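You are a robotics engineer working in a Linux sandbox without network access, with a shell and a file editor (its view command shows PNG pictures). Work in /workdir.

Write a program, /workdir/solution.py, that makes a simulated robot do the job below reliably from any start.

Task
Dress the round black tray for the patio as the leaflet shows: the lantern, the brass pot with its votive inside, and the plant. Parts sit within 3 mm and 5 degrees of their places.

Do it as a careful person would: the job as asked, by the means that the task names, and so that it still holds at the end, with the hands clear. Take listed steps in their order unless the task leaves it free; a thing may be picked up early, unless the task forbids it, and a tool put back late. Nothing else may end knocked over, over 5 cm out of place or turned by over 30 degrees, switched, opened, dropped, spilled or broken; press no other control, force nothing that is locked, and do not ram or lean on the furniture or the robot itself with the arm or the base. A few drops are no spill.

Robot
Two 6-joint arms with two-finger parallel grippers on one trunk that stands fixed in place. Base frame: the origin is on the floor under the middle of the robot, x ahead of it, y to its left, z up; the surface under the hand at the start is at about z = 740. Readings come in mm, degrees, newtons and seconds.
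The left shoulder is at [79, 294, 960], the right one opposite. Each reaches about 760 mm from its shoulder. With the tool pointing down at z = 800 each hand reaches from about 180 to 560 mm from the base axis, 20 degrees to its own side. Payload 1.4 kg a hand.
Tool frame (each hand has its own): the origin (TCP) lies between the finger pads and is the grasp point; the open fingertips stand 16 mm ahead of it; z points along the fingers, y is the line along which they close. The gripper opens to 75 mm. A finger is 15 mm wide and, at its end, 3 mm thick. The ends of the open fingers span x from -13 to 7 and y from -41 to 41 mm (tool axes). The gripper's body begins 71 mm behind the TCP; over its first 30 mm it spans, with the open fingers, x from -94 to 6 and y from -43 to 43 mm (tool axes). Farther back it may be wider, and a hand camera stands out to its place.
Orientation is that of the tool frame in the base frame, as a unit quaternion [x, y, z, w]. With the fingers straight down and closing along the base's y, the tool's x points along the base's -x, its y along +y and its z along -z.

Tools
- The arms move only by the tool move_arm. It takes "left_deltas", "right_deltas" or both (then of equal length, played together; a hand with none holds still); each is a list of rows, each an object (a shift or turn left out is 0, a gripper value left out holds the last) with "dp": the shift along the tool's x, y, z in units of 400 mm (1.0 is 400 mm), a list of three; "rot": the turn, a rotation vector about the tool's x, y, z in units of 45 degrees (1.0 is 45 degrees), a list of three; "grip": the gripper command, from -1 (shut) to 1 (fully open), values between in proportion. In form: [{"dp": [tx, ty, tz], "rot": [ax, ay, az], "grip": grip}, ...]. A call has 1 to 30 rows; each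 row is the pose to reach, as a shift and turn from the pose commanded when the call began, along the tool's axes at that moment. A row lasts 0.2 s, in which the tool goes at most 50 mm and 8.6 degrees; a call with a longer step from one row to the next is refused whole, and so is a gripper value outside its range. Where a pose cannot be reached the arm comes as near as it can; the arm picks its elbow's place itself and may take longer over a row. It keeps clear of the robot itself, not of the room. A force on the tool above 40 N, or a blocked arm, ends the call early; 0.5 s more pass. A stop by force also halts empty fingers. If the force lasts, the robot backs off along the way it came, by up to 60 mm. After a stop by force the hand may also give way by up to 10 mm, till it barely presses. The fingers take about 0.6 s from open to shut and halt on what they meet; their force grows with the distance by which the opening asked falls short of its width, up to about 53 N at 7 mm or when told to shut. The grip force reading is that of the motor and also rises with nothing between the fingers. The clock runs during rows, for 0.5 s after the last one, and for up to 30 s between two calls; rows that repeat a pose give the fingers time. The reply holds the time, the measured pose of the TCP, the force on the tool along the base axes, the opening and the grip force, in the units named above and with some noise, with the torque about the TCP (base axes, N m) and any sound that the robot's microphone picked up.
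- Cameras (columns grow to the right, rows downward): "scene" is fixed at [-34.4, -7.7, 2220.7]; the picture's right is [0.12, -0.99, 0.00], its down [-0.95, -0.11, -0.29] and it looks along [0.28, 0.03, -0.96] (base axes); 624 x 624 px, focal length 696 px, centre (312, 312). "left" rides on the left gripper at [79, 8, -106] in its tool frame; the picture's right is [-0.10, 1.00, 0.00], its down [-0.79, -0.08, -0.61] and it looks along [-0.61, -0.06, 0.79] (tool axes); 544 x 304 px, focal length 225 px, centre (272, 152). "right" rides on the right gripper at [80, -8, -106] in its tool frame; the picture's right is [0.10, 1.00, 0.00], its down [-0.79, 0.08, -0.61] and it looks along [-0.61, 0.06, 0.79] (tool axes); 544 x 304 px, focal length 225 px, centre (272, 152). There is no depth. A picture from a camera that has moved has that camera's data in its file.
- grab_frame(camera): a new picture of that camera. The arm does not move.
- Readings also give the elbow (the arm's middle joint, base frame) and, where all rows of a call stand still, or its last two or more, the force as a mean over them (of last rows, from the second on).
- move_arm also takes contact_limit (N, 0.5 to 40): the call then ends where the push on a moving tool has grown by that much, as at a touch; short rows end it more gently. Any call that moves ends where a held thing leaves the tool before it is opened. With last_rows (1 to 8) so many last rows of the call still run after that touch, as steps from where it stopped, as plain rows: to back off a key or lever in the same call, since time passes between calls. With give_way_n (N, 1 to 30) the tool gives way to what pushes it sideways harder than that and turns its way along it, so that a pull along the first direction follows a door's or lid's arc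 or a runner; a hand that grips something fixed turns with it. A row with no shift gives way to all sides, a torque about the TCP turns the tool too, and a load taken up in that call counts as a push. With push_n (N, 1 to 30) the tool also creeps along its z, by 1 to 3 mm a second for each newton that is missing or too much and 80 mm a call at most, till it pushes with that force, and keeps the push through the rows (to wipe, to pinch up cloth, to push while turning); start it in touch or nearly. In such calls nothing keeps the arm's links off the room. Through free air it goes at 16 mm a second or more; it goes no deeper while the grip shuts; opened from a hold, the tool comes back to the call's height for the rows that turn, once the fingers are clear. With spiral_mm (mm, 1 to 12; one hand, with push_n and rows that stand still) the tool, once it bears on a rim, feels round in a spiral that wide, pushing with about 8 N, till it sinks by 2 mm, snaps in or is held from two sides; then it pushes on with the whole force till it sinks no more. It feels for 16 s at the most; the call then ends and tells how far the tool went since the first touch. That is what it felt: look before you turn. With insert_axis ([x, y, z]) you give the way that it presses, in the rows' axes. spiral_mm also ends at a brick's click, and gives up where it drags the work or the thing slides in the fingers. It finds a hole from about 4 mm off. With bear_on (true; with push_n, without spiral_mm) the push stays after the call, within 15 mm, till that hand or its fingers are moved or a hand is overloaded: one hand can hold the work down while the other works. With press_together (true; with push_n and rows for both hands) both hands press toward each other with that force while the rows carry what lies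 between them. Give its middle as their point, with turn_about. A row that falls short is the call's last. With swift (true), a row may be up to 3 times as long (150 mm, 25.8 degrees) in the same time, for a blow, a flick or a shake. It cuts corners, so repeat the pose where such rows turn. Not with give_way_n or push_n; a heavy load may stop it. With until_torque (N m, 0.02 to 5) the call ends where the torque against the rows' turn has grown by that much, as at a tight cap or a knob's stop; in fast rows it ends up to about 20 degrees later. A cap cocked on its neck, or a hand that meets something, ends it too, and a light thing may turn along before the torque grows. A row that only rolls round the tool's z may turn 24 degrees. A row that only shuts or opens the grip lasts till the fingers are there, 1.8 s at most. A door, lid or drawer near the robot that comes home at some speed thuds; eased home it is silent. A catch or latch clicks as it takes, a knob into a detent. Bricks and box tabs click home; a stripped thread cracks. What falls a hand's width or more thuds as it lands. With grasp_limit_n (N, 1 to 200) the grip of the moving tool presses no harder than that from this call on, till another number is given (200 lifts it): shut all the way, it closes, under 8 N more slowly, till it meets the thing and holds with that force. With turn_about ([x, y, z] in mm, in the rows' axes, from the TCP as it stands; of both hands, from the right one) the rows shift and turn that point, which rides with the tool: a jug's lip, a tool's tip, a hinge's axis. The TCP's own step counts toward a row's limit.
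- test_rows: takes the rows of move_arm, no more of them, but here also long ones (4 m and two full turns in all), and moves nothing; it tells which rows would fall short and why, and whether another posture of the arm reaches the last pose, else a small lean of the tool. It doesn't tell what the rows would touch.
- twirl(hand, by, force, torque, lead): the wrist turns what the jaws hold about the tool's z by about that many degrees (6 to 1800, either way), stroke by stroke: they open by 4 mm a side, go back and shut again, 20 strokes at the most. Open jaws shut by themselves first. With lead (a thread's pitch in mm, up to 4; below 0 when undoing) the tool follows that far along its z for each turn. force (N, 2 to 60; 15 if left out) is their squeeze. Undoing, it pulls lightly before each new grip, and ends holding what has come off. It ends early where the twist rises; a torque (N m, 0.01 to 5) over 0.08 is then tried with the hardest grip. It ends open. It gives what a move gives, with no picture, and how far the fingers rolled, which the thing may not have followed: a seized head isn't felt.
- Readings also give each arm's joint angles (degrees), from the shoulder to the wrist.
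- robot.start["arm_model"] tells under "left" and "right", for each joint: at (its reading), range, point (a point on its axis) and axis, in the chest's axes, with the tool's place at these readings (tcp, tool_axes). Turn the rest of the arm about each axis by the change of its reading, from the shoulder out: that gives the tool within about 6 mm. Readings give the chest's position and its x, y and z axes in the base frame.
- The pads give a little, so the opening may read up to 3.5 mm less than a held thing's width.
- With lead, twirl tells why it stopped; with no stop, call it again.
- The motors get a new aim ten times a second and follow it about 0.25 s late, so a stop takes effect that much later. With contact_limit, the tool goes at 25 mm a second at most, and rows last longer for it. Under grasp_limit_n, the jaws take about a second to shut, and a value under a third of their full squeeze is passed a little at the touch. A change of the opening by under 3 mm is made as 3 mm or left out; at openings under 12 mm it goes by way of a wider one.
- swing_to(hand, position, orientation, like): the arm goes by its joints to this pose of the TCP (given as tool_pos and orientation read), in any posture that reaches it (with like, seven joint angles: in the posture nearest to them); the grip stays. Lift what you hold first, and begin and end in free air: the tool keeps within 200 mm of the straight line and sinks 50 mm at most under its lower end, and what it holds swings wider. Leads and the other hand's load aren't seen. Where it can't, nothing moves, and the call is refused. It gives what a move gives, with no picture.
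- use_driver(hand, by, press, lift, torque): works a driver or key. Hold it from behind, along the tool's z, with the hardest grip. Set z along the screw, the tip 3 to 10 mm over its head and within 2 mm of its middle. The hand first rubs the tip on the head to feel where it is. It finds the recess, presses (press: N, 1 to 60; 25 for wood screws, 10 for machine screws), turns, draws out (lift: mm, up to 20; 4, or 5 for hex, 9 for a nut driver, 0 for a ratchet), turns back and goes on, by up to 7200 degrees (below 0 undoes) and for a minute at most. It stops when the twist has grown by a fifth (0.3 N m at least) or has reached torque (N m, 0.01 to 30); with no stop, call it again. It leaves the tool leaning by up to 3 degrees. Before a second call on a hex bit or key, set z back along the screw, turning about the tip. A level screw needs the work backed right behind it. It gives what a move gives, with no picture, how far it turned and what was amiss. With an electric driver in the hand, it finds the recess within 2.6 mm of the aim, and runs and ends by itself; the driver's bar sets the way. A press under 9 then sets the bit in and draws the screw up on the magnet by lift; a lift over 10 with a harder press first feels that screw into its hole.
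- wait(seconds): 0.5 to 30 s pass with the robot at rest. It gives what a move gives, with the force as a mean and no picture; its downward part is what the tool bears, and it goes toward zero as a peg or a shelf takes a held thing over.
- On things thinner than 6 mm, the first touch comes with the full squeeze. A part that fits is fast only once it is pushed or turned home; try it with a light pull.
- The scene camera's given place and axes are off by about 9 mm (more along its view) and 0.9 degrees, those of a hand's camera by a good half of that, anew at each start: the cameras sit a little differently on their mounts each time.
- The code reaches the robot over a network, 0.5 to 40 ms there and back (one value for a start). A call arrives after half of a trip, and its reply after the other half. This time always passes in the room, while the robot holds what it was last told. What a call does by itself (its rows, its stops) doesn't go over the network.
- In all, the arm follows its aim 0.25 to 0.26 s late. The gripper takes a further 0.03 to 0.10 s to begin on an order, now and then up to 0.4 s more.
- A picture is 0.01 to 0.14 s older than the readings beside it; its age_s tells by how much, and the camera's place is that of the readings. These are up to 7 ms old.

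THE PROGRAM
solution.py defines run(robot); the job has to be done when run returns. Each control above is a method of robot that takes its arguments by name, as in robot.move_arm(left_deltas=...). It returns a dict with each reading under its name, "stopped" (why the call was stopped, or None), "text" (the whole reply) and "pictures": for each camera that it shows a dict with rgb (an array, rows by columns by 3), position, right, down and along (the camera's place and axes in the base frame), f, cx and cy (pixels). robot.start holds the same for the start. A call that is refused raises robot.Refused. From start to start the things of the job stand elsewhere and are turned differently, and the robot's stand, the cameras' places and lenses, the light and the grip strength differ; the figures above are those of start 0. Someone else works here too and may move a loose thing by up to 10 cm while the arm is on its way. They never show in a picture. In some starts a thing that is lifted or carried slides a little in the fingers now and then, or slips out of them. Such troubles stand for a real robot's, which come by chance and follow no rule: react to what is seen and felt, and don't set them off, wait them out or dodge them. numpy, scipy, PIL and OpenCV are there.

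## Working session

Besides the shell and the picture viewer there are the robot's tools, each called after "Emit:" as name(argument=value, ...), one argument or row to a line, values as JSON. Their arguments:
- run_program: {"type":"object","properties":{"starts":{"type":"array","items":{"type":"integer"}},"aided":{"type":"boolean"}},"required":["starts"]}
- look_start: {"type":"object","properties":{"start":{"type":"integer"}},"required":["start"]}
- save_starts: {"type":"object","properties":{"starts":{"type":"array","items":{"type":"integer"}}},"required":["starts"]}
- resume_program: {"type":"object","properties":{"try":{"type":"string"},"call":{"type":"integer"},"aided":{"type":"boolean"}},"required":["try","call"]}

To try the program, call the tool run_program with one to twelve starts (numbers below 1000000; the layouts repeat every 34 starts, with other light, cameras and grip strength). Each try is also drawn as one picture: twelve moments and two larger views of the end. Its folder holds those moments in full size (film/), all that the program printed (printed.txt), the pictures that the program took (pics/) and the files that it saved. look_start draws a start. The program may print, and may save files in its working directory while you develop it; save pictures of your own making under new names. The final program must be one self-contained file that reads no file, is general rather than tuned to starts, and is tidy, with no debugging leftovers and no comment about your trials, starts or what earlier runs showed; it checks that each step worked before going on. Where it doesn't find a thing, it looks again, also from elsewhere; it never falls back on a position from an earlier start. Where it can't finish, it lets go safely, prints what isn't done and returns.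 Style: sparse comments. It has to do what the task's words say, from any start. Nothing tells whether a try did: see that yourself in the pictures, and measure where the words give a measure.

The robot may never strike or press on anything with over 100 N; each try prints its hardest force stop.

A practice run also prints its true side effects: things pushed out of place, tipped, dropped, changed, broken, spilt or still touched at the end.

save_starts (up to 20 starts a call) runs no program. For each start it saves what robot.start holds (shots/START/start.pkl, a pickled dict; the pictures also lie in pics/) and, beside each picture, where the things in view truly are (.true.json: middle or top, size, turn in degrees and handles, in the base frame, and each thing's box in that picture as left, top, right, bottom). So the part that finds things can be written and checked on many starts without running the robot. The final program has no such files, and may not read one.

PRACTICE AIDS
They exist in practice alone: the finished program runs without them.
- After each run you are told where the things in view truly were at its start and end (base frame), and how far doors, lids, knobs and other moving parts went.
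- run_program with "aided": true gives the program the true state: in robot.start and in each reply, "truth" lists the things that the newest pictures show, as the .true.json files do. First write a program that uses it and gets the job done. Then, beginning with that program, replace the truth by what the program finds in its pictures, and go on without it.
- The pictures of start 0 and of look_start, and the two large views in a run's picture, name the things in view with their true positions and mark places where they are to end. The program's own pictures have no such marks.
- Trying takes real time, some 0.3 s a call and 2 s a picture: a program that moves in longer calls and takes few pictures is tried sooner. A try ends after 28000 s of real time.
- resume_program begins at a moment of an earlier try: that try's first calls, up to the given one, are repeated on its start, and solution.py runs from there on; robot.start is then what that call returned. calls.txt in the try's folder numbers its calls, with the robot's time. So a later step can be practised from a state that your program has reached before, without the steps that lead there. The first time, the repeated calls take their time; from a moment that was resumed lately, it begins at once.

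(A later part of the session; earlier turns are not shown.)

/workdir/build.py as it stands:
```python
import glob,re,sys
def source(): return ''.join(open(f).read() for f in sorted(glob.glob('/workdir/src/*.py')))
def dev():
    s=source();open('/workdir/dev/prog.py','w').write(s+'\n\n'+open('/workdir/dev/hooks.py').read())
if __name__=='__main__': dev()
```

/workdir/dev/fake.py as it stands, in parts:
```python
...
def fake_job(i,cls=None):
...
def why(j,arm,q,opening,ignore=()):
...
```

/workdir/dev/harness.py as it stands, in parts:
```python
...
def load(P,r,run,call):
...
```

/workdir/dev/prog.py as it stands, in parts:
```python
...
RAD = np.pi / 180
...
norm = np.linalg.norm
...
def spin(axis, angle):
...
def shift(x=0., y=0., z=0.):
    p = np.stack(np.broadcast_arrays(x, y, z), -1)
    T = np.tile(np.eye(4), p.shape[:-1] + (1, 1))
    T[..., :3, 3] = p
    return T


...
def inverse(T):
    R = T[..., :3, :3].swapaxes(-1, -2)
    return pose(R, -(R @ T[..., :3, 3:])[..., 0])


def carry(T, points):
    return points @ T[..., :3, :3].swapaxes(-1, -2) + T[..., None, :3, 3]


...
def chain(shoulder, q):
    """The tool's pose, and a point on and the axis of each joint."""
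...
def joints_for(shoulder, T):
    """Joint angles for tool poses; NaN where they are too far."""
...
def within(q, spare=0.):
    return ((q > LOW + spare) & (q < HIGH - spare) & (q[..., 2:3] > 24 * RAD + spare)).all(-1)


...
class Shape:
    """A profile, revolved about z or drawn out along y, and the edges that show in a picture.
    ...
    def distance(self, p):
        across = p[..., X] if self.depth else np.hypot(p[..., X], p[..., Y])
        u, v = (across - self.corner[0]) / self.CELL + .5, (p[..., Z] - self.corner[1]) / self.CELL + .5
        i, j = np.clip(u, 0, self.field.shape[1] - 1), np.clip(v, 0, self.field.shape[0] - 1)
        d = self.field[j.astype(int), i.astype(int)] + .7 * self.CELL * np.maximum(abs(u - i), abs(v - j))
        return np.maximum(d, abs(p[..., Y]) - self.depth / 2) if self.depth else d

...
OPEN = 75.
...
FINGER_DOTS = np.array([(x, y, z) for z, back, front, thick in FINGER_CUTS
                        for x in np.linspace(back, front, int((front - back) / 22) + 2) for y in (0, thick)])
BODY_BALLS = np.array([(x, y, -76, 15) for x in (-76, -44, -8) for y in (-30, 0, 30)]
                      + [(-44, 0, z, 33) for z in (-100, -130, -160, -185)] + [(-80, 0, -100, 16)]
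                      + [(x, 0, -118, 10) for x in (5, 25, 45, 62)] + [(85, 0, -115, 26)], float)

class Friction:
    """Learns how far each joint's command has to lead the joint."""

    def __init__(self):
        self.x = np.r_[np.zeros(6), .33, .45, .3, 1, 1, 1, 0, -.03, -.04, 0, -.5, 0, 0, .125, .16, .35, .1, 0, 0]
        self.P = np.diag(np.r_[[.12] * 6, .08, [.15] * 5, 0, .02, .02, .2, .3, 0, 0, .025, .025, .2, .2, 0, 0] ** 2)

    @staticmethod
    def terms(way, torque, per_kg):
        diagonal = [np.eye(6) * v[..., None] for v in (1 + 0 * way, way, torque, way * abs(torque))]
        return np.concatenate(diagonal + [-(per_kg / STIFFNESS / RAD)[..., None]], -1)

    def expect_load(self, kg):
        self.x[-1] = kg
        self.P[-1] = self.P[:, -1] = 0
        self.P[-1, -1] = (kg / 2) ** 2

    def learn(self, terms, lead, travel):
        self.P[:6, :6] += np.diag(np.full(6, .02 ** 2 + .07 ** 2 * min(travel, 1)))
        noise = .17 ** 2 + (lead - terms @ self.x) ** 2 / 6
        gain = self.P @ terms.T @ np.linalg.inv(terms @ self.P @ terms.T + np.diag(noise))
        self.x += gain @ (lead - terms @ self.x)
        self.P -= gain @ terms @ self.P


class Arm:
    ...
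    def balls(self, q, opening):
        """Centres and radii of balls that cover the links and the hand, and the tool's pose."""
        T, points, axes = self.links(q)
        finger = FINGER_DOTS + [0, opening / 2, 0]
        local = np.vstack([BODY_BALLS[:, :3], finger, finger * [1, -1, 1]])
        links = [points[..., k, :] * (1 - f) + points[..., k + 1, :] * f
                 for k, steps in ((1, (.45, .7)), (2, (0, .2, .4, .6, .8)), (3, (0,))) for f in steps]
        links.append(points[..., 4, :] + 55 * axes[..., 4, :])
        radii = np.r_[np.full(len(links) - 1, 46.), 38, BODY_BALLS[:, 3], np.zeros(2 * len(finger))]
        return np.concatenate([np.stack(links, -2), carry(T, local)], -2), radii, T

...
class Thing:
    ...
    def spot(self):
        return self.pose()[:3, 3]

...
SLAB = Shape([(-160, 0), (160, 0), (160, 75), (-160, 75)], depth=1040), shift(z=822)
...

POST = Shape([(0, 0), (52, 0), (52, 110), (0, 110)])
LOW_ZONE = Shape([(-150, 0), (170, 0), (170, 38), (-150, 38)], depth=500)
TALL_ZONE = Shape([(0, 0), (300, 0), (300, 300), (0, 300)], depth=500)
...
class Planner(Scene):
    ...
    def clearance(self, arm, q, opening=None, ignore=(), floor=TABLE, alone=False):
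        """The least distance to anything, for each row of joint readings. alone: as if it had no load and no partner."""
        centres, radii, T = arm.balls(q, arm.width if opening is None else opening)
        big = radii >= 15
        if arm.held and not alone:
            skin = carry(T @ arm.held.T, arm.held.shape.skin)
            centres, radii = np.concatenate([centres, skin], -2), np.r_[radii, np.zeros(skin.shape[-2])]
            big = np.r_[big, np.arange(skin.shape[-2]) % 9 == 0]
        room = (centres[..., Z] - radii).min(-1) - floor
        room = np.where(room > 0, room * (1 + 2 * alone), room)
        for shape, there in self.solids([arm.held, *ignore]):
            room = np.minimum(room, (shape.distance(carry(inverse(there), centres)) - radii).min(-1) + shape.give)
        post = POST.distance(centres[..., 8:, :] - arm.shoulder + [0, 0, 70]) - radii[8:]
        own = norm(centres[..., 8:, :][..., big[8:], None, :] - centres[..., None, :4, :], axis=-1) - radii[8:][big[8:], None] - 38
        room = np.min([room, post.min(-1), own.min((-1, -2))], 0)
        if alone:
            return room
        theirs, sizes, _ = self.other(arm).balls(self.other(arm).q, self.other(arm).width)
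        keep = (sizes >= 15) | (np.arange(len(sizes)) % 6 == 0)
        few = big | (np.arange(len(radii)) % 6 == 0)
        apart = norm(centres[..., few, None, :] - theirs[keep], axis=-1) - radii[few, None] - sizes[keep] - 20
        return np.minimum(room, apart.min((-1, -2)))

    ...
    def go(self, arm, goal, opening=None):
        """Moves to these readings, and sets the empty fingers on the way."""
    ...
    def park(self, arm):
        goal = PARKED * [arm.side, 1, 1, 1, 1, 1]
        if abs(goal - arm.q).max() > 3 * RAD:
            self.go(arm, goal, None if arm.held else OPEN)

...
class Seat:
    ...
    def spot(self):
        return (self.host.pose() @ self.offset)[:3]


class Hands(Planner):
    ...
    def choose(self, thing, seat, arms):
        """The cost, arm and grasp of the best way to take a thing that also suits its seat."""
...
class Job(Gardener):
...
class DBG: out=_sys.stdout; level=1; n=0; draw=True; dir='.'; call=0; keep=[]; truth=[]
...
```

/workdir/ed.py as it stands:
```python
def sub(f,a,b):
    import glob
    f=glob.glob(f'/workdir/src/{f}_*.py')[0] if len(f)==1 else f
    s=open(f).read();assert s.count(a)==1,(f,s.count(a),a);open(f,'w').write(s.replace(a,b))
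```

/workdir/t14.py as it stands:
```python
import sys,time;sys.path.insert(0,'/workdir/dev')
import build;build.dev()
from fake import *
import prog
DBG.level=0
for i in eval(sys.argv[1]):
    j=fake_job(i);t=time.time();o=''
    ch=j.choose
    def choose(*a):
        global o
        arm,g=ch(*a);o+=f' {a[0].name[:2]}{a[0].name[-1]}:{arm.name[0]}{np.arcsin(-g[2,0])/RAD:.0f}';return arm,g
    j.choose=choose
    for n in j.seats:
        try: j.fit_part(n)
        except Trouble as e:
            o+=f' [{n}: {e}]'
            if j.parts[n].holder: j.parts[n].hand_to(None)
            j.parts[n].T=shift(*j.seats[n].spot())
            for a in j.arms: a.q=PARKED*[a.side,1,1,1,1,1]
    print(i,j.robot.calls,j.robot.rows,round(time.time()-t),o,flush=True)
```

View /workdir/pics/a.png

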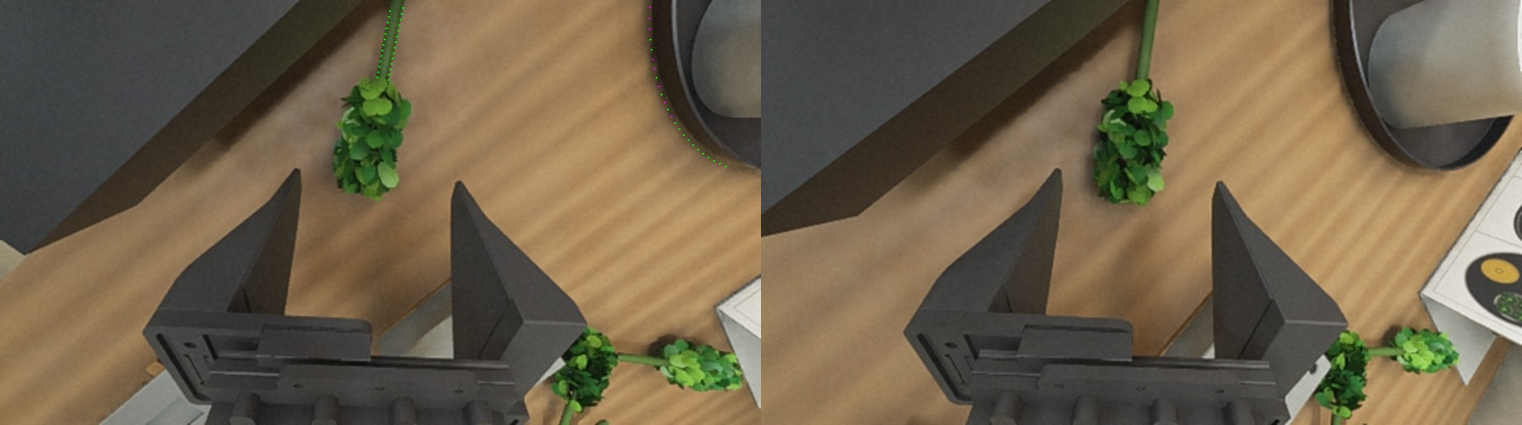

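```bash
cd /workdir && python - <<'E'
from ed import sub
sub('d',"if radius and centre[Z] > radius:","if radius and centre[Z] > max(radius, .5 * norm(centre)):")
sub('d',"if finger[:, Z].min() > 20:","if (finger[:, Z] > .3 * norm(finger, axis=1)).all():")
E
python build.py; cp solution.py dev/exp_plant.py; cat > solution.py <<'E'
import sys,pickle; sys.path.insert(0,'/workdir/dev')
import prog as P, harness as H
from prog import *
def run(robot):
    job=Job(robot);arm=job.right;P.DBG.level=0
    job.park(job.left)
    rng=np.random.default_rng(1);out=[]
    q0=joints_for(arm.shoulder,shift(370,-300,930)@spin(Y,np.pi));job.go(arm,q0)
    while len(out)<700:
        T=shift(rng.uniform(150,300),rng.uniform(-560,-20),rng.uniform(755,930))@spin(Z,rng.uniform(-3.14,3.14))@spin(Y,np.pi-rng.uniform(0,65)*RAD)@spin(Z,rng.uniform(-3.14,3.14))
        q=joints_for(arm.shoulder,T)
        if not within(q,3*RAD): continue
        c=job.clearance(arm,q,OPEN,floor=0,alone=True)
        if not -25<c<70: continue
        qs=np.linspace(arm.command,q,5)[1:]
        S=inverse(chain(arm.shoulder,arm.command)[0])@chain(arm.shoulder,qs)[0]
        rows=[{'dp':(s[:3,3]/400).tolist(),'rot':(Rotation.from_matrix(s[:3,:3]).as_rotvec()/(45*RAD)).tolist(),'grip':1} for s in S]
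        try: r=robot.test_rows(right_deltas=rows)
        except robot.Refused as e: continue
        out.append((q,r['text'] if isinstance(r,dict) else r))
    pickle.dump(out,open('probe.pkl','wb'));print(out[0][1],out[1][1])
E
```

```text
(no output)
```

Emit:
run_program(
  starts=[0,7],
  aided=true,
)

```text
start 0: the program ran to its end; ended at 14 s after 702 calls; force stops 0; side effects: none; picture: runs/015_start0/film.png
truly, at the start (base frame, mm): round tray middle [345.0, 45.0, 750.0], turned -90.0 degrees; lantern base middle [237.0, 296.0, 754.0], turned -89.0 degrees; battery candle middle [556.0, 369.0, 785.0], turned -37.0 degrees; lattice sleeve middle [396.0, 442.0, 815.0], turned -142.0 degrees; lantern lid middle [202.0, 462.0, 761.0], turned -90.0 degrees; brass pot middle [224.0, -193.0, 771.0], turned 2.0 degrees; scented votive middle [368.0, 277.0, 762.0], turned 28.0 degrees; pot lid middle [239.0, -432.0, 762.0], turned -163.0 degrees; round planter middle [368.0, -211.0, 789.0], turned -21.0 degrees; boxwood sprig middle [594.0, -375.0, 763.0], turned 6.0 degrees; boxwood sprig middle [574.0, -221.0, 762.0], turned 127.0 degrees; boxwood sprig middle [203.0, -292.0, 762.0], turned 39.0 degrees; boxwood sprig middle [528.0, -315.0, 763.0], turned -135.0 degrees; sprig block middle [410.0, -360.0, 760.0], turned -90.0 degrees; tray leaflet middle [675.0, 59.0, 873.0], turned -91.0 degrees
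truly, at the end (base frame, mm): round tray middle [345.0, 45.0, 750.0], turned -90.0 degrees; lantern base middle [237.0, 296.0, 754.0], turned -89.0 degrees; battery candle middle [556.0, 369.0, 785.0], turned -37.0 degrees; lattice sleeve middle [396.0, 442.0, 815.0], turned -142.0 degrees; lantern lid middle [202.0, 462.0, 761.0], turned -90.0 degrees; brass pot middle [224.0, -193.0, 771.0], turned 2.0 degrees; scented votive middle [368.0, 277.0, 762.0], turned 28.0 degrees; round planter middle [368.0, -211.0, 789.0], turned -21.0 degrees; boxwood sprig middle [594.0, -375.0, 763.0], turned 6.0 degrees; boxwood sprig middle [574.0, -221.0, 762.0], turned 127.0 degrees; boxwood sprig middle [203.0, -292.0, 762.0], turned 39.0 degrees; boxwood sprig middle [528.0, -315.0, 763.0], turned -135.0 degrees; sprig block middle [410.0, -360.0, 760.0], turned -90.0 degrees; letterbox hatch middle [420.0, -620.0, 753.0], turned -90.0 degrees; face panel middle [280.0, -620.0, 756.0], turned -90.0 degrees; time plate middle [320.0, 695.0, 758.0], turned -90.0 degrees
every row is in reach right hand would fall short: row 4 (row 4: the arm would meet the robot's body; short by 7.0 mm and 4.0 degrees; no clear posture reaches the last pose from here; it does with the tool turned by [-4.0, 12.0, -8.0] degrees about the base axes)

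start 7: the program ran to its end; ended at 31 s after 702 calls; force stops 0; side effects: none; picture: runs/015_start7/film.png
truly, at the start (base frame, mm): round tray middle [406.0, 144.0, 750.0], turned -90.0 degrees; lantern base middle [303.0, 437.0, 754.0], turned -77.0 degrees; battery candle middle [463.0, 392.0, 785.0], turned -22.0 degrees; lattice sleeve middle [458.0, 547.0, 815.0], turned -96.0 degrees; lantern lid middle [311.0, 607.0, 761.0], turned 74.0 degrees; brass pot middle [284.0, -117.0, 771.0], turned -107.0 degrees; scented votive middle [661.0, 447.0, 762.0], turned -113.0 degrees; pot lid middle [295.0, -260.0, 762.0], turned -90.0 degrees; round planter middle [446.0, -103.0, 789.0], turned -84.0 degrees; boxwood sprig middle [642.0, -126.0, 762.0], turned -122.0 degrees; boxwood sprig middle [590.0, -331.0, 762.0], turned 170.0 degrees; boxwood sprig middle [318.0, -370.0, 762.0], turned 126.0 degrees; boxwood sprig middle [610.0, -240.0, 762.0], turned -130.0 degrees; face panel middle [330.0, -520.0, 756.0], turned -90.0 degrees; panel rest middle [330.0, -520.0, 746.0], turned -90.0 degrees; sprig block middle [460.0, -260.0, 760.0], turned -90.0 degrees
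truly, at the end (base frame, mm): round tray middle [406.0, 144.0, 750.0], turned -90.0 degrees; lantern base middle [303.0, 437.0, 754.0], turned -77.0 degrees; battery candle middle [463.0, 392.0, 785.0], turned -22.0 degrees; lattice sleeve middle [458.0, 547.0, 815.0], turned -96.0 degrees; lantern lid middle [311.0, 607.0, 761.0], turned 74.0 degrees; brass pot middle [284.0, -117.0, 771.0], turned -107.0 degrees; scented votive middle [661.0, 447.0, 762.0], turned -113.0 degrees; pot lid middle [295.0, -260.0, 762.0], turned -90.0 degrees; round planter middle [446.0, -103.0, 789.0], turned -84.0 degrees; boxwood sprig middle [642.0, -126.0, 762.0], turned -122.0 degrees; boxwood sprig middle [590.0, -331.0, 762.0], turned 170.0 degrees; boxwood sprig middle [318.0, -370.0, 762.0], turned 126.0 degrees; boxwood sprig middle [610.0, -240.0, 762.0], turned -130.0 degrees; sprig block middle [460.0, -260.0, 760.0], turned -90.0 degrees; face panel middle [330.0, -520.0, 756.0], turned -90.0 degrees; panel rest middle [330.0, -520.0, 746.0], turned -90.0 degrees
every row is in reach right hand would fall short: row 4 (row 4: the arm would meet the robot's body; short by 7.0 mm and 4.0 degrees; no clear posture reaches the last pose from here; it does with the tool turned by [-4.0, 12.0, -8.0] degrees about the base axes)
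```

```bash
cd /workdir && cat > t22.py <<'E'
import pickle,sys,re,collections
sys.path.insert(0,'dev')
from fake import *
j=fake_job(0);a=j.right;a.error[:]=0
for run in('015_start0','015_start7'):
    D=pickle.load(open(f'runs/{run}/probe.pkl','rb'))
    print(collections.Counter(re.sub(r'[-\d.]+','',t)[:110] for q,t in D).most_common(6))
    Q=np.array([q for q,t in D]);bad=np.array(['body' in t or 'itself' in t for q,t in D])
    c,r,T=a.balls(Q,75)
    print(bad.mean())
    slab=(SLAB[0].distance(carry(inverse(SLAB[1]),c))-r)
    cam=c[:,27];rad=np.hypot(cam[:,0]-60,cam[:,1]+300)
    k=slab.min(1)>5
    print('outside slab',k.sum(),bad[k].sum())
    for i in np.flatnonzero(k&bad)[:45]: print(round(slab[i].min()),slab[i].argmin(),cam[i].round(),round(rad[i]),T[i,:3,3].round(),(Q[i]/RAD).round(),re.findall(r'short by (.*?) mm',D[i][1]),why(j,a,Q[i],75)[0][1][:0])
    k=slab.min(1)<0;print('in slab',k.sum(),bad[k].sum())
E
python t22.py
```

```text
[('every row is in reach', 584), ("right hand would fall short: row  (row : the arm would meet the robot's body; short by  mm and  degrees; no cl", 112), ("right hand would fall short: row ,  (row : the arm would meet the robot's body; short by  mm and  degrees; no ", 2), ('right hand would fall short: row  (row : joint  at its end ( is at the shoulder); short by  mm and  degrees; n', 1), ('right hand would fall short: row  (row : joint  at its end ( is at the shoulder); short by  mm and  degrees; a', 1)]
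0.16285714285714287
outside slab 432 11
6 36 [ 266. -241. 1017.] 215 [ 191. -249.  896.] [  55.  -21.  145.   70.  -12. -103.] ['12.0'] 
10 41 [ 280. -377.  896.] 234 [ 195. -351.  784.] [ 11.  51. 120.  65. -14. -57.] ['10.0'] 
8 111 [ 105. -203.  997.] 107 [ 203. -269.  916.] [ -6. -54. 152.  55.   4.  49.] ['8.0'] 
12 81 [327. -99. 894.] 334 [273. -76. 763.] [ 60.  38. 113.  41. -11. -77.] ['9.0'] 
14 92 [  91. -237. 1042.] 71 [ 154. -294.  927.] [-11. -33. 140.  73.   0.  32.] ['7.0'] 
15 143 [ 200. -231.  913.] 156 [ 160. -170.  791.] [ 10.  56. 122.  58.  40.   6.] ['14.0'] 
14 27 [ 166. -204.  783.] 143 [ 296. -263.  766.] [ 42.  38. 134.  23. -61.  46.] ['13.0'] 
37 125 [ 110. -270.  993.] 58 [ 220. -280.  902.] [ -5. -30. 144.  50.   8.  12.] ['19.0'] 
12 94 [ 102. -346. 1001.] 62 [ 152. -457.  927.] [-60. -32. 140.  50.  -1.   7.] ['8.0'] 
34 117 [ 111. -316. 1016.] 54 [ 217. -309.  920.] [-30. -19. 138.  60.  27.  -6.] ['10.0'] 
9 28 [ 236. -298. 1042.] 176 [ 171. -250.  924.] [  47.  -44.  145.   76.   -1. -102.] ['21.0'] 
in slab 213 99
[('every row is in reach', 586), ("right hand would fall short: row  (row : the arm would meet the robot's body; short by  mm and  degrees; no cl", 111), ("right hand would fall short: row ,  (row : the arm would meet the robot's body; short by  mm and  degrees; no ", 2), ('right hand would fall short: row  (row : joint  at its end ( is at the shoulder); short by  mm and  degrees; n', 1)]
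0.16142857142857142
outside slab 432 11
6 36 [ 266. -241. 1017.] 215 [ 191. -249.  896.] [  55.  -21.  145.   70.  -12. -103.] ['12.0'] 
10 41 [ 280. -377.  896.] 234 [ 195. -351.  784.] [ 11.  51. 120.  65. -14. -57.] ['10.0'] 
8 111 [ 105. -203.  997.] 107 [ 203. -269.  916.] [ -6. -54. 152.  55.   4.  49.] ['8.0'] 
12 81 [327. -99. 894.] 334 [273. -76. 763.] [ 60.  38. 113.  41. -11. -77.] ['9.0'] 
14 92 [  91. -237. 1042.] 71 [ 154. -294.  927.] [-11. -33. 140.  73.   0.  32.] ['7.0'] 
15 143 [ 200. -231.  913.] 156 [ 160. -170.  791.] [ 10.  56. 122.  58.  40.   6.] ['12.0'] 
14 27 [ 166. -204.  783.] 143 [ 296. -263.  766.] [ 42.  38. 134.  23. -61.  46.] ['13.0'] 
37 125 [ 110. -270.  993.] 58 [ 220. -280.  902.] [ -5. -30. 144.  50.   8.  12.] ['19.0'] 
12 94 [ 102. -346. 1001.] 62 [ 152. -457.  927.] [-60. -32. 140.  50.  -1.   7.] ['8.0'] 
34 117 [ 111. -316. 1016.] 54 [ 217. -309.  920.] [-30. -19. 138.  60.  27.  -6.] ['10.0'] 
9 28 [ 236. -298. 1042.] 176 [ 171. -250.  924.] [  47.  -44.  145.   76.   -1. -102.] ['21.0'] 
in slab 213 98
```

```bash
cd /workdir && cat > t22.py <<'E'
import pickle,sys,re,collections
sys.path.insert(0,'dev')
from fake import *
j=fake_job(0);a=j.right;a.error[:]=0
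D=pickle.load(open(f'runs/015_start0/probe.pkl','rb'))
Q=np.array([q for q,t in D]);bad=np.array(['body' in t for q,t in D])
c,r,T=a.balls(Q,75)
q=np.array([60,38,113,41,-11,-77])*RAD
c1,r1,T1=a.balls(q,75);print(c1[[27,81,40]],T1,SLAB[0].distance(carry(inverse(SLAB[1]),c1[[27,81,40]])))
print(SLAB[0].field.shape,SLAB[0].field[::40,::80].round())
E
python t22.py
```

```text
[[ 327.6  -102.85  890.69]
 [ 161.6   -43.67  807.79]
 [ 252.92 -112.6   767.73]] [[  0.74  -0.67   0.06 272.17]
 [ -0.64  -0.72  -0.27 -80.15]
 [  0.23   0.16  -0.96 760.84]
 [  0.     0.     0.     1.  ]] [129.49  14.3   93.22]
(311, 801) [[ 56.  40.  40.  40.  40.  40.  40.  40.  40.  40.  56.]
 [ 44.  20.  20.  20.  20.  20.  20.  20.  20.  20.  44.]
 [ 40.   0.   0.   0.   0.   0.   0.   0.   0.   0.  40.]
 [ 40.   0. -20. -20. -20. -20. -20. -20. -20.   0.  40.]
 [ 40.   0. -35. -35. -35. -35. -35. -35. -35.   0.  40.]
 [ 40.   0. -15. -15. -15. -15. -15. -15. -15.   0.  40.]
 [ 41.   5.   5.   5.   5.   5.   5.   5.   5.   5.  41.]
 [ 47.  25.  25.  25.  25.  25.  25.  25.  25.  25.  47.]]
```

```bash
cd /workdir && cat > t22.py <<'E'
import pickle,sys,re,collections
sys.path.insert(0,'dev')
from fake import *
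from scipy.optimize import differential_evolution as de
j=fake_job(0);a=j.right;a.error[:]=0
D=pickle.load(open(f'runs/015_start0/probe.pkl','rb'))
Q=np.array([q for q,t in D]+[np.array([-31.37,30.1,127.73,57.86,17.88,8.35])*RAD]);bad=np.array(['body' in t for q,t in D]+[True])
c,r,T=a.balls(Q,75)
def box(p,x,z0,z1,y=600):
    d=np.stack([p[...,0]-x,np.maximum(z0-p[...,2],p[...,2]-z1),abs(p[...,1])-y],-1);return norm(np.maximum(d,0),axis=-1)+np.minimum(d.max(-1),0)
def cyl(p,R,z1):
    d=np.stack([np.hypot(p[...,0]-60,p[...,1]+300)-R,np.maximum(p[...,2]-z1,880-p[...,2])],-1);return norm(np.maximum(d,0),axis=-1)+np.minimum(d.max(-1),0)
def dist(v):
    rr=r.copy();rr[27]=v[6];rr[r==0]=v[7]
    return np.minimum((box(c,*v[:3],v[5])-rr)[:,8:].min(1),(cyl(c,*v[3:5])-rr)[:,8:].min(1))
def loss(v):
    d=dist(v);return np.logaddexp(0,np.where(bad,d,-d)/3).sum()
res=de(loss,[(100,220),(600,870),(860,950),(20,120),(900,1100),(380,600),(10,60),(0,30)],maxiter=40,popsize=8,seed=0,polish=False)
print(res.x,res.fun);d=dist(res.x)
print(np.sort(d[bad])[-15:],np.sort(d[~bad])[:15])
for i in np.argsort(-d*bad)[:6]: print(round(d[i]),c[i,27].round(),T[i,:3,3].round(),(Q[i]/RAD).round(),c[i,8:,0].min().round())
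E
python t22.py
```

```text
[ 155.75  796.75  860.03   54.28 1017.23  424.62   21.22    6.53] 45.92769195863029
[-1.45 -1.06 -0.67 -0.65 -0.59 -0.5  -0.38  0.57  0.79  0.83  1.36  2.6   4.89  6.9   7.01] [-5.71 -4.86 -3.94 -3.49 -2.67 -2.34 -2.29 -1.78 -1.73 -1.14 -1.11  0.04  0.16  0.47  0.96]
7 [ 105. -203.  997.] [ 203. -269.  916.] [ -6. -54. 152.  55.   4.  49.] 105.0
7 [ 227. -310. 1023.] [ 177. -240.  909.] [ 47. -38. 146.  67.  -0. -85.] 70.0
5 [ 169. -358. 1056.] [ 189. -395.  920.] [-100.  -37.  161.   59.   44.   62.] 30.0
3 [ 291. -206.  916.] [ 221. -110.  835.] [ 48.  -6. 146.  27.  17. -87.] 120.0
1 [ 291. -394.  932.] [ 280. -367.  792.] [-54.  28. 144.  25.  39.  82.] 159.0
1 [ 178. -414.  833.] [ 292. -481.  780.] [-42.  11. 149. -11.   9.  -6.] 178.0
```

```bash
cd /workdir && python - <<'E'
from ed import sub
sub('f',"POST = Shape([(0, 0), (52, 0), (52, 110), (0, 110)])\n","POST = Shape([(0, 0), (52, 0), (52, 125), (0, 125)])\nGUARD = Shape([(-156, 0), (156, 0), (156, 63), (-156, 63)], depth=850)\n")
sub('f',"""        big = radii >= 15
        if arm.held and not alone:""","""        big = radii >= 15
        as_read = carry(shift(z=-797) @ chain(arm.shoulder, q)[0] @ inverse(T), centres[..., 8:, :])
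        guard = 4 * (GUARD.distance(as_read) - np.maximum(radii[8:], 6.5) - 6).min(-1)
        if arm.held and not alone:""")
sub('f',"np.min([room, post.min(-1)","np.min([room, guard, post.min(-1)")
E
python build.py; cp dev/exp_plant.py solution.py
sed -i 's/arm,g=ch(\*a);o+=\(.*\);return arm,g/c,arm,g=ch(*a);o+=\1;return c,arm,g/' t14.py; python t14.py "range(0,34,3)"
```

```text
0 186 1054 6  plr:r16 plr:r16 pot:l16 pot:l16 lae:l-15 lae:l-15 voe:l16 voe:l16 cae:l16 cae:l16 sle:l16 sle:l16 pod:r8 pod:r8 lad:l-15 lad:l-15
3 187 1071 6  plr:r16 plr:r16 pot:l16 pot:l16 lae:l8 lae:l8 voe:l32 voe:l32 cae:l16 cae:l16 sle:l24 sle:l24 pod:r16 pod:r16 lad:l16 lad:l16
6 187 1051 6  plr:r16 plr:r16 pot:r8 pot:r8 lae:l8 lae:l8 voe:l16 voe:l16 cae:l0 cae:l0 sle:l16 sle:l16 pod:r8 pod:r8 lad:l-15 lad:l-15
9 187 1016 6  plr:r16 plr:r16 pot:r16 pot:r16 lae:l8 lae:l8 voe:l16 voe:l16 cae:l16 cae:l16 sle:l40 sle:l40 pod:r8 pod:r8 lad:l24 lad:l24
12 186 1045 6  plr:r16 plr:r16 pot:l16 pot:l16 lae:l8 lae:l8 voe:l16 voe:l16 cae:l48 cae:l48 sle:l24 sle:l24 pod:l32 pod:l32 lad:l16 lad:l16
15 186 1053 6  plr:r16 plr:r16 pot:l16 pot:l16 lae:l0 lae:l0 voe:l16 voe:l16 cae:l16 cae:l16 sle:l16 sle:l16 pod:r8 pod:r8 lad:l16 lad:l16
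18 187 1041 5  plr:r16 plr:r16 pot:r8 pot:r8 lae:l8 lae:l8 voe:l16 voe:l16 cae:l16 cae:l16 sle:l24 sle:l24 pod:r16 pod:r16 lad:l24 lad:l24
21 186 1055 5  plr:r16 plr:r16 pot:r16 pot:r16 lae:l8 lae:l8 voe:l32 voe:l32 cae:l32 cae:l32 sle:l24 sle:l24 pod:r16 pod:r16 lad:l24 lad:l24
24 187 1041 6  plr:r16 plr:r16 pot:r8 pot:r8 lae:l8 lae:l8 voe:l16 voe:l16 cae:l16 cae:l16 sle:l24 sle:l24 pod:r8 pod:r8 lad:l16 lad:l16
27 186 1009 6  plr:r16 plr:r16 pot:r8 pot:r8 lae:l8 lae:l8 voe:l16 voe:l16 cae:l16 cae:l16 sle:l24 sle:l24 pod:r8 pod:r8 lad:l16 lad:l16Traceback (most recent call last):
  File "/workdir/t14.py", line 14, in <module>
    try: j.fit_part(n)
         ~~~~~~~~~~^^^
  File "/workdir/dev/prog.py", line 1635, in fit_part
    self.inspect(thing, self.choose(thing, seat, self.arms)[1])
                        ~~~~~~~~~~~^^^^^^^^^^^^^^^^^^^^^^^^
  File "/workdir/t14.py", line 11, in choose
    c,arm,g=ch(*a);o+=f' {a[0].name[:2]}{a[0].name[-1]}:{arm.name[0]}{np.arcsin(-g[2,0])/RAD:.0f}';return c,arm,g
                                                         ^^^^^^^^
AttributeError: 'NoneType' object has no attribute 'name'
```

Emit:
resume_program(
  try="runs/012_start0",
  call=234,
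  aided=true,
)

```text
start 0: the program ran to its end; ended at 483 s after 6 calls; force stops 0; side effects: none; picture: runs/016_start0/film.png
truly, at the start (base frame, mm): round tray middle [345.0, 45.0, 750.0], turned -90.0 degrees; lantern base middle [237.0, 296.0, 754.0], turned -89.0 degrees; battery candle middle [556.0, 369.0, 785.0], turned -37.0 degrees; lattice sleeve middle [396.0, 442.0, 815.0], turned -142.0 degrees; lantern lid middle [202.0, 462.0, 761.0], turned -90.0 degrees; brass pot middle [224.0, -193.0, 771.0], turned 2.0 degrees; scented votive middle [368.0, 277.0, 762.0], turned 28.0 degrees; pot lid middle [239.0, -432.0, 762.0], turned -163.0 degrees; round planter middle [368.0, -211.0, 789.0], turned -21.0 degrees; boxwood sprig middle [594.0, -375.0, 763.0], turned 6.0 degrees; boxwood sprig middle [574.0, -221.0, 762.0], turned 127.0 degrees; boxwood sprig middle [203.0, -292.0, 762.0], turned 39.0 degrees; boxwood sprig middle [528.0, -315.0, 763.0], turned -135.0 degrees; sprig block middle [410.0, -360.0, 760.0], turned -90.0 degrees; tray leaflet middle [675.0, 59.0, 873.0], turned -91.0 degrees
truly, at the end (base frame, mm): round tray middle [345.0, 45.0, 750.0], turned -90.0 degrees; lantern base middle [415.0, 95.0, 759.0], turned -157.0 degrees; lattice sleeve middle [415.0, 94.0, 827.0], turned 163.0 degrees; lantern lid middle [415.0, 92.0, 916.0], turned -90.0 degrees; brass pot middle [269.0, 81.0, 776.0], turned 34.0 degrees; pot lid middle [269.0, 82.0, 822.0], turned -44.0 degrees; round planter middle [354.0, -41.0, 794.0], turned 0.0 degrees; boxwood sprig middle [594.0, -375.0, 763.0], turned 6.0 degrees; boxwood sprig middle [574.0, -221.0, 762.0], turned 127.0 degrees; boxwood sprig middle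 [203.0, -292.0, 762.0], turned 39.0 degrees; boxwood sprig middle [528.0, -315.0, 763.0], turned -135.0 degrees; sprig block middle [410.0, -360.0, 760.0], turned -90.0 degrees; face panel middle [280.0, -620.0, 756.0], turned -90.0 degrees; time plate middle [320.0, 695.0, 758.0], turned -90.0 degrees; letterbox hatch middle [420.0, -620.0, 753.0], turned -90.0 degrees; day plate middle [385.0, 670.0, 758.0], turned -90.0 degrees
elf.backed(start @ grasp, hold.depth + 25)), hold.opening)
    ~~~~~~~^^^^^^^^^^^^^^^^^^^^^^^^^^^^^^^^^^^^^^^^^^^^^^^^^^^^^^^^^^^^^^^^^^^^^^^^^^^
  File "/workdir/dev/prog.py", line 1263, in go
    arm.travel(legs, 26. if arm.held else 42., opening)
    ~~~~~~~~~~^^^^^^^^^^^^^^^^^^^^^^^^^^^^^^^^^^^^^^^^^
  File "/workdir/dev/prog.py", line 573, in travel
    self.play(np.vstack(path), opening, touching)
    ~~~~~~~~~^^^^^^^^^^^^^^^^^^^^^^^^^^^^^^^^^^^^
  File "/workdir/dev/prog.py", line 557, in play
    raise Trouble(f'the {self.name} arm was stopped')
prog.Trouble: the right arm was stopped
```

```bash
cd /workdir && cut -c1-200 runs/016_start0/log.txt | grep -v "^left\|^  " | head -20;  grep "go right" runs/016_start0/log.txt; python - <<'E'
import pickle,sys
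sys.path.insert(0,'dev')
from fake import *
L=pickle.load(open('runs/016_start0/log.pkl','rb'))
print(L[-1][2]['text'][350:]);print(len(L[-1][1]['right_deltas']))
j=fake_job(0);a=j.right;a.error[:]=0
for q in ([-31.37,30.1,127.73,57.86,17.88,8.35],):
    q=np.array(q)*RAD;c,r,T=a.balls(q,64);d=GUARD.distance(c-[0,0,797])-np.maximum(r,6.5);print(d.min(),d.argmin(),c[d.argmin()],T)
E
```

```text
[235] choose sprig None inf pitch None
[235] choose sprig None inf pitch None
[235] choose sprig right 5.72 pitch 69.0
[235] choose sprig right 0.26 pitch 48.0
[237] look 1 right sprg:27/100 tray:24/71
[237]      | sprig true [ 203 -292  762] t90 y39 err [ 6.1 -0.8  2. ] t88.2
[237] leafy [0.85 0.86 0.   0.  ]
[239] look 2 right sprg:29/100 tray:57/100 leat:36/94
[239]      | sprig true [ 203 -292  762] t90 y39 err [ 5.9 -0.7  1.9] t88.4
[239] choose sprig right 0.4 pitch 48.0
[240] CUT right time_s: 482.6
[240] Traceback (most recent call last):
prog.Trouble: the right arm was stopped

[240] END cpu 0.79 calls 240
    [235] go right 2 [ 240.43 -329.01  835.36] [-24.29  17.05 129.07  52.17  10.09  16.06]
    [237] go right 1 [ 238.58 -349.43  818.99] [-35.73  32.79 121.03  57.44  19.5   -1.55]
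    [239] go right 1 [ 221.43 -308.51  828.56] [-25.72  31.27 124.92  60.1   14.31  19.02]
ight_orientation: [0.383, 0.863, 0.155, -0.289]
right_contact_force: [1.7, -1.3, -0.5]
right_ft_torque: [0.05, -0.19, 0.02]
right_width: 64.0
right_grasp_force: 0.1
right_joint angles: [-27.3, 31.4, 0.0, 124.6, 59.6, 74.9, 15.7]
right_elbow: [200.0, -371.8, 1184.8]
right hand out of reach, approached as far as the arm can: row 6 (row 6: the arm would meet the robot's body; short by 4.0 mm and 2.0 degrees)
right joints allow a turn about the tool's z of: [40.0, -140.0]
chest position: [0.1, 0.0, 960.2]
chest axes: [[1.0, 0.0, 0.0], [0.0, 1.0, 0.0], [0.0, 0.0, 1.0]]
8
4.5 95 [ 167.15 -329.73  808.22] [[  -0.59    0.74   -0.31  201.33]
 [   0.52    0.65    0.55 -319.25]
 [   0.61    0.16   -0.77  822.5 ]
 [   0.      0.      0.      1.  ]]
```

```bash
cd /workdir && python - <<'E'
from ed import sub
sub('f',"""        as_read = carry(shift(z=-797) @ chain(arm.shoulder, q)[0] @ inverse(T), centres[..., 8:, :])
        guard = 4 * (GUARD.distance(as_read) - np.maximum(radii[8:], 6.5) - 6).min(-1)
""","""        as_read = carry(shift(z=-797) @ chain(arm.shoulder, q)[0], hand_dots(OPEN))
        guard = 4 * (GUARD.distance(as_read) - np.maximum(radii[9:], 6.5) - 6).min(-1)
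""")
sub('c',"""        finger = FINGER_DOTS + [0, opening / 2, 0]
        local = np.vstack([BODY_BALLS[:, :3], finger, finger * [1, -1, 1]])
""","")
sub('c',"np.zeros(2 * len(finger))]","np.zeros(2 * len(FINGER_DOTS))]")
sub('c',"carry(T, local)]","carry(T, hand_dots(opening))]")
sub('c',"\n\nclass Friction:","""

def hand_dots(opening):
    finger = FINGER_DOTS + [0, opening / 2, 0]
    return np.vstack([BODY_BALLS[:, :3], finger, finger * [1, -1, 1]])


class Friction:""")
E
cat > t23.py <<'E'
import sys,time;sys.path.insert(0,'/workdir/dev')
import build;build.dev()
from fake import *
DBG.level=0
for i in range(34):
    j=fake_job(i);o=''
    for n,s in j.seats.items():
        t=j.parts[n]
        if t.T is None: o+=f' {n}?';t.T=shift(*s.spot());continue
        c,arm,g=j.choose(t,s,j.arms)
        if c>3: o+=f' {n}:{c:.1f}{t.spot()[:2]}'
        t.T=shift(*s.spot())
    print(i,o,flush=True)
E
python t23.py
```

```text
0  lantern base:3.4[237. 296.] lantern lid:5.4[202. 462.]
1  votive:3.0[427. 396.]
2 
3  votive:6.6[649. 435.]
4 
5 
6  lantern lid:6.1[219. 402.]
7  votive:5.6[661. 447.]
8  votive:4.0[553. 561.]
9 
10 
11  lantern base:3.3[237. 196.]
12  candle:4.7[638. 525.]
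13  votive:4.9[599. 519.]
14 
15 
16 
17 
18 
19  lantern base:5.0[227. 402.]
20 
21  votive:5.5[663. 330.]
22  votive:5.2[538. 335.]
23 
24 
25 
26 
27 
28  votive:3.1[409. 339.] pot lid:5.4[ 220. -398.]
29  lantern base:6.0[224. 245.] lantern lid:inf[216. 413.]
30  lantern base:inf[212. 311.] pot lid:3.5[ 222. -348.]
31 
32 
33 
```

Emit:
resume_program(
  try="runs/012_start0",
  call=234,
  aided=true,
)

```text
start 0: the program ran to its end; ended at 879 s after 198 calls; force stops 0; side effects: none; picture: runs/017_start0/film.png
truly, at the start (base frame, mm): round tray middle [345.0, 45.0, 750.0], turned -90.0 degrees; lantern base middle [237.0, 296.0, 754.0], turned -89.0 degrees; battery candle middle [556.0, 369.0, 785.0], turned -37.0 degrees; lattice sleeve middle [396.0, 442.0, 815.0], turned -142.0 degrees; lantern lid middle [202.0, 462.0, 761.0], turned -90.0 degrees; brass pot middle [224.0, -193.0, 771.0], turned 2.0 degrees; scented votive middle [368.0, 277.0, 762.0], turned 28.0 degrees; pot lid middle [239.0, -432.0, 762.0], turned -163.0 degrees; round planter middle [368.0, -211.0, 789.0], turned -21.0 degrees; boxwood sprig middle [594.0, -375.0, 763.0], turned 6.0 degrees; boxwood sprig middle [574.0, -221.0, 762.0], turned 127.0 degrees; boxwood sprig middle [203.0, -292.0, 762.0], turned 39.0 degrees; boxwood sprig middle [528.0, -315.0, 763.0], turned -135.0 degrees; sprig block middle [410.0, -360.0, 760.0], turned -90.0 degrees; tray leaflet middle [675.0, 59.0, 873.0], turned -91.0 degrees
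truly, at the end (base frame, mm): round tray middle [345.0, 45.0, 750.0], turned -90.0 degrees; lantern base middle [415.0, 95.0, 759.0], turned -157.0 degrees; lattice sleeve middle [415.0, 94.0, 827.0], turned 163.0 degrees; lantern lid middle [415.0, 92.0, 916.0], turned -90.0 degrees; brass pot middle [269.0, 81.0, 776.0], turned 34.0 degrees; pot lid middle [269.0, 82.0, 822.0], turned -44.0 degrees; round planter middle [354.0, -41.0, 794.0], turned 0.0 degrees; boxwood sprig middle [351.0, 50.0, 814.0], turned -102.0 degrees; boxwood sprig middle [331.0, -63.0, 858.0], turned 176.0 degrees; boxwood sprig middle [381.0, -15.0, 858.0], turned 124.0 degrees; boxwood sprig middle [331.0, -15.0, 858.0], turned 137.0 degrees; face panel middle [280.0, -620.0, 756.0], turned -90.0 degrees; panel rest middle [280.0, -620.0, 746.0], turned -90.0 degrees; time plate middle [320.0, 695.0, 758.0], turned -90.0 degrees; day plate middle [385.0, 670.0, 758.0], turned -90.0 degrees; sprig block middle [410.0, -360.0, 760.0], turned -90.0 degrees
```

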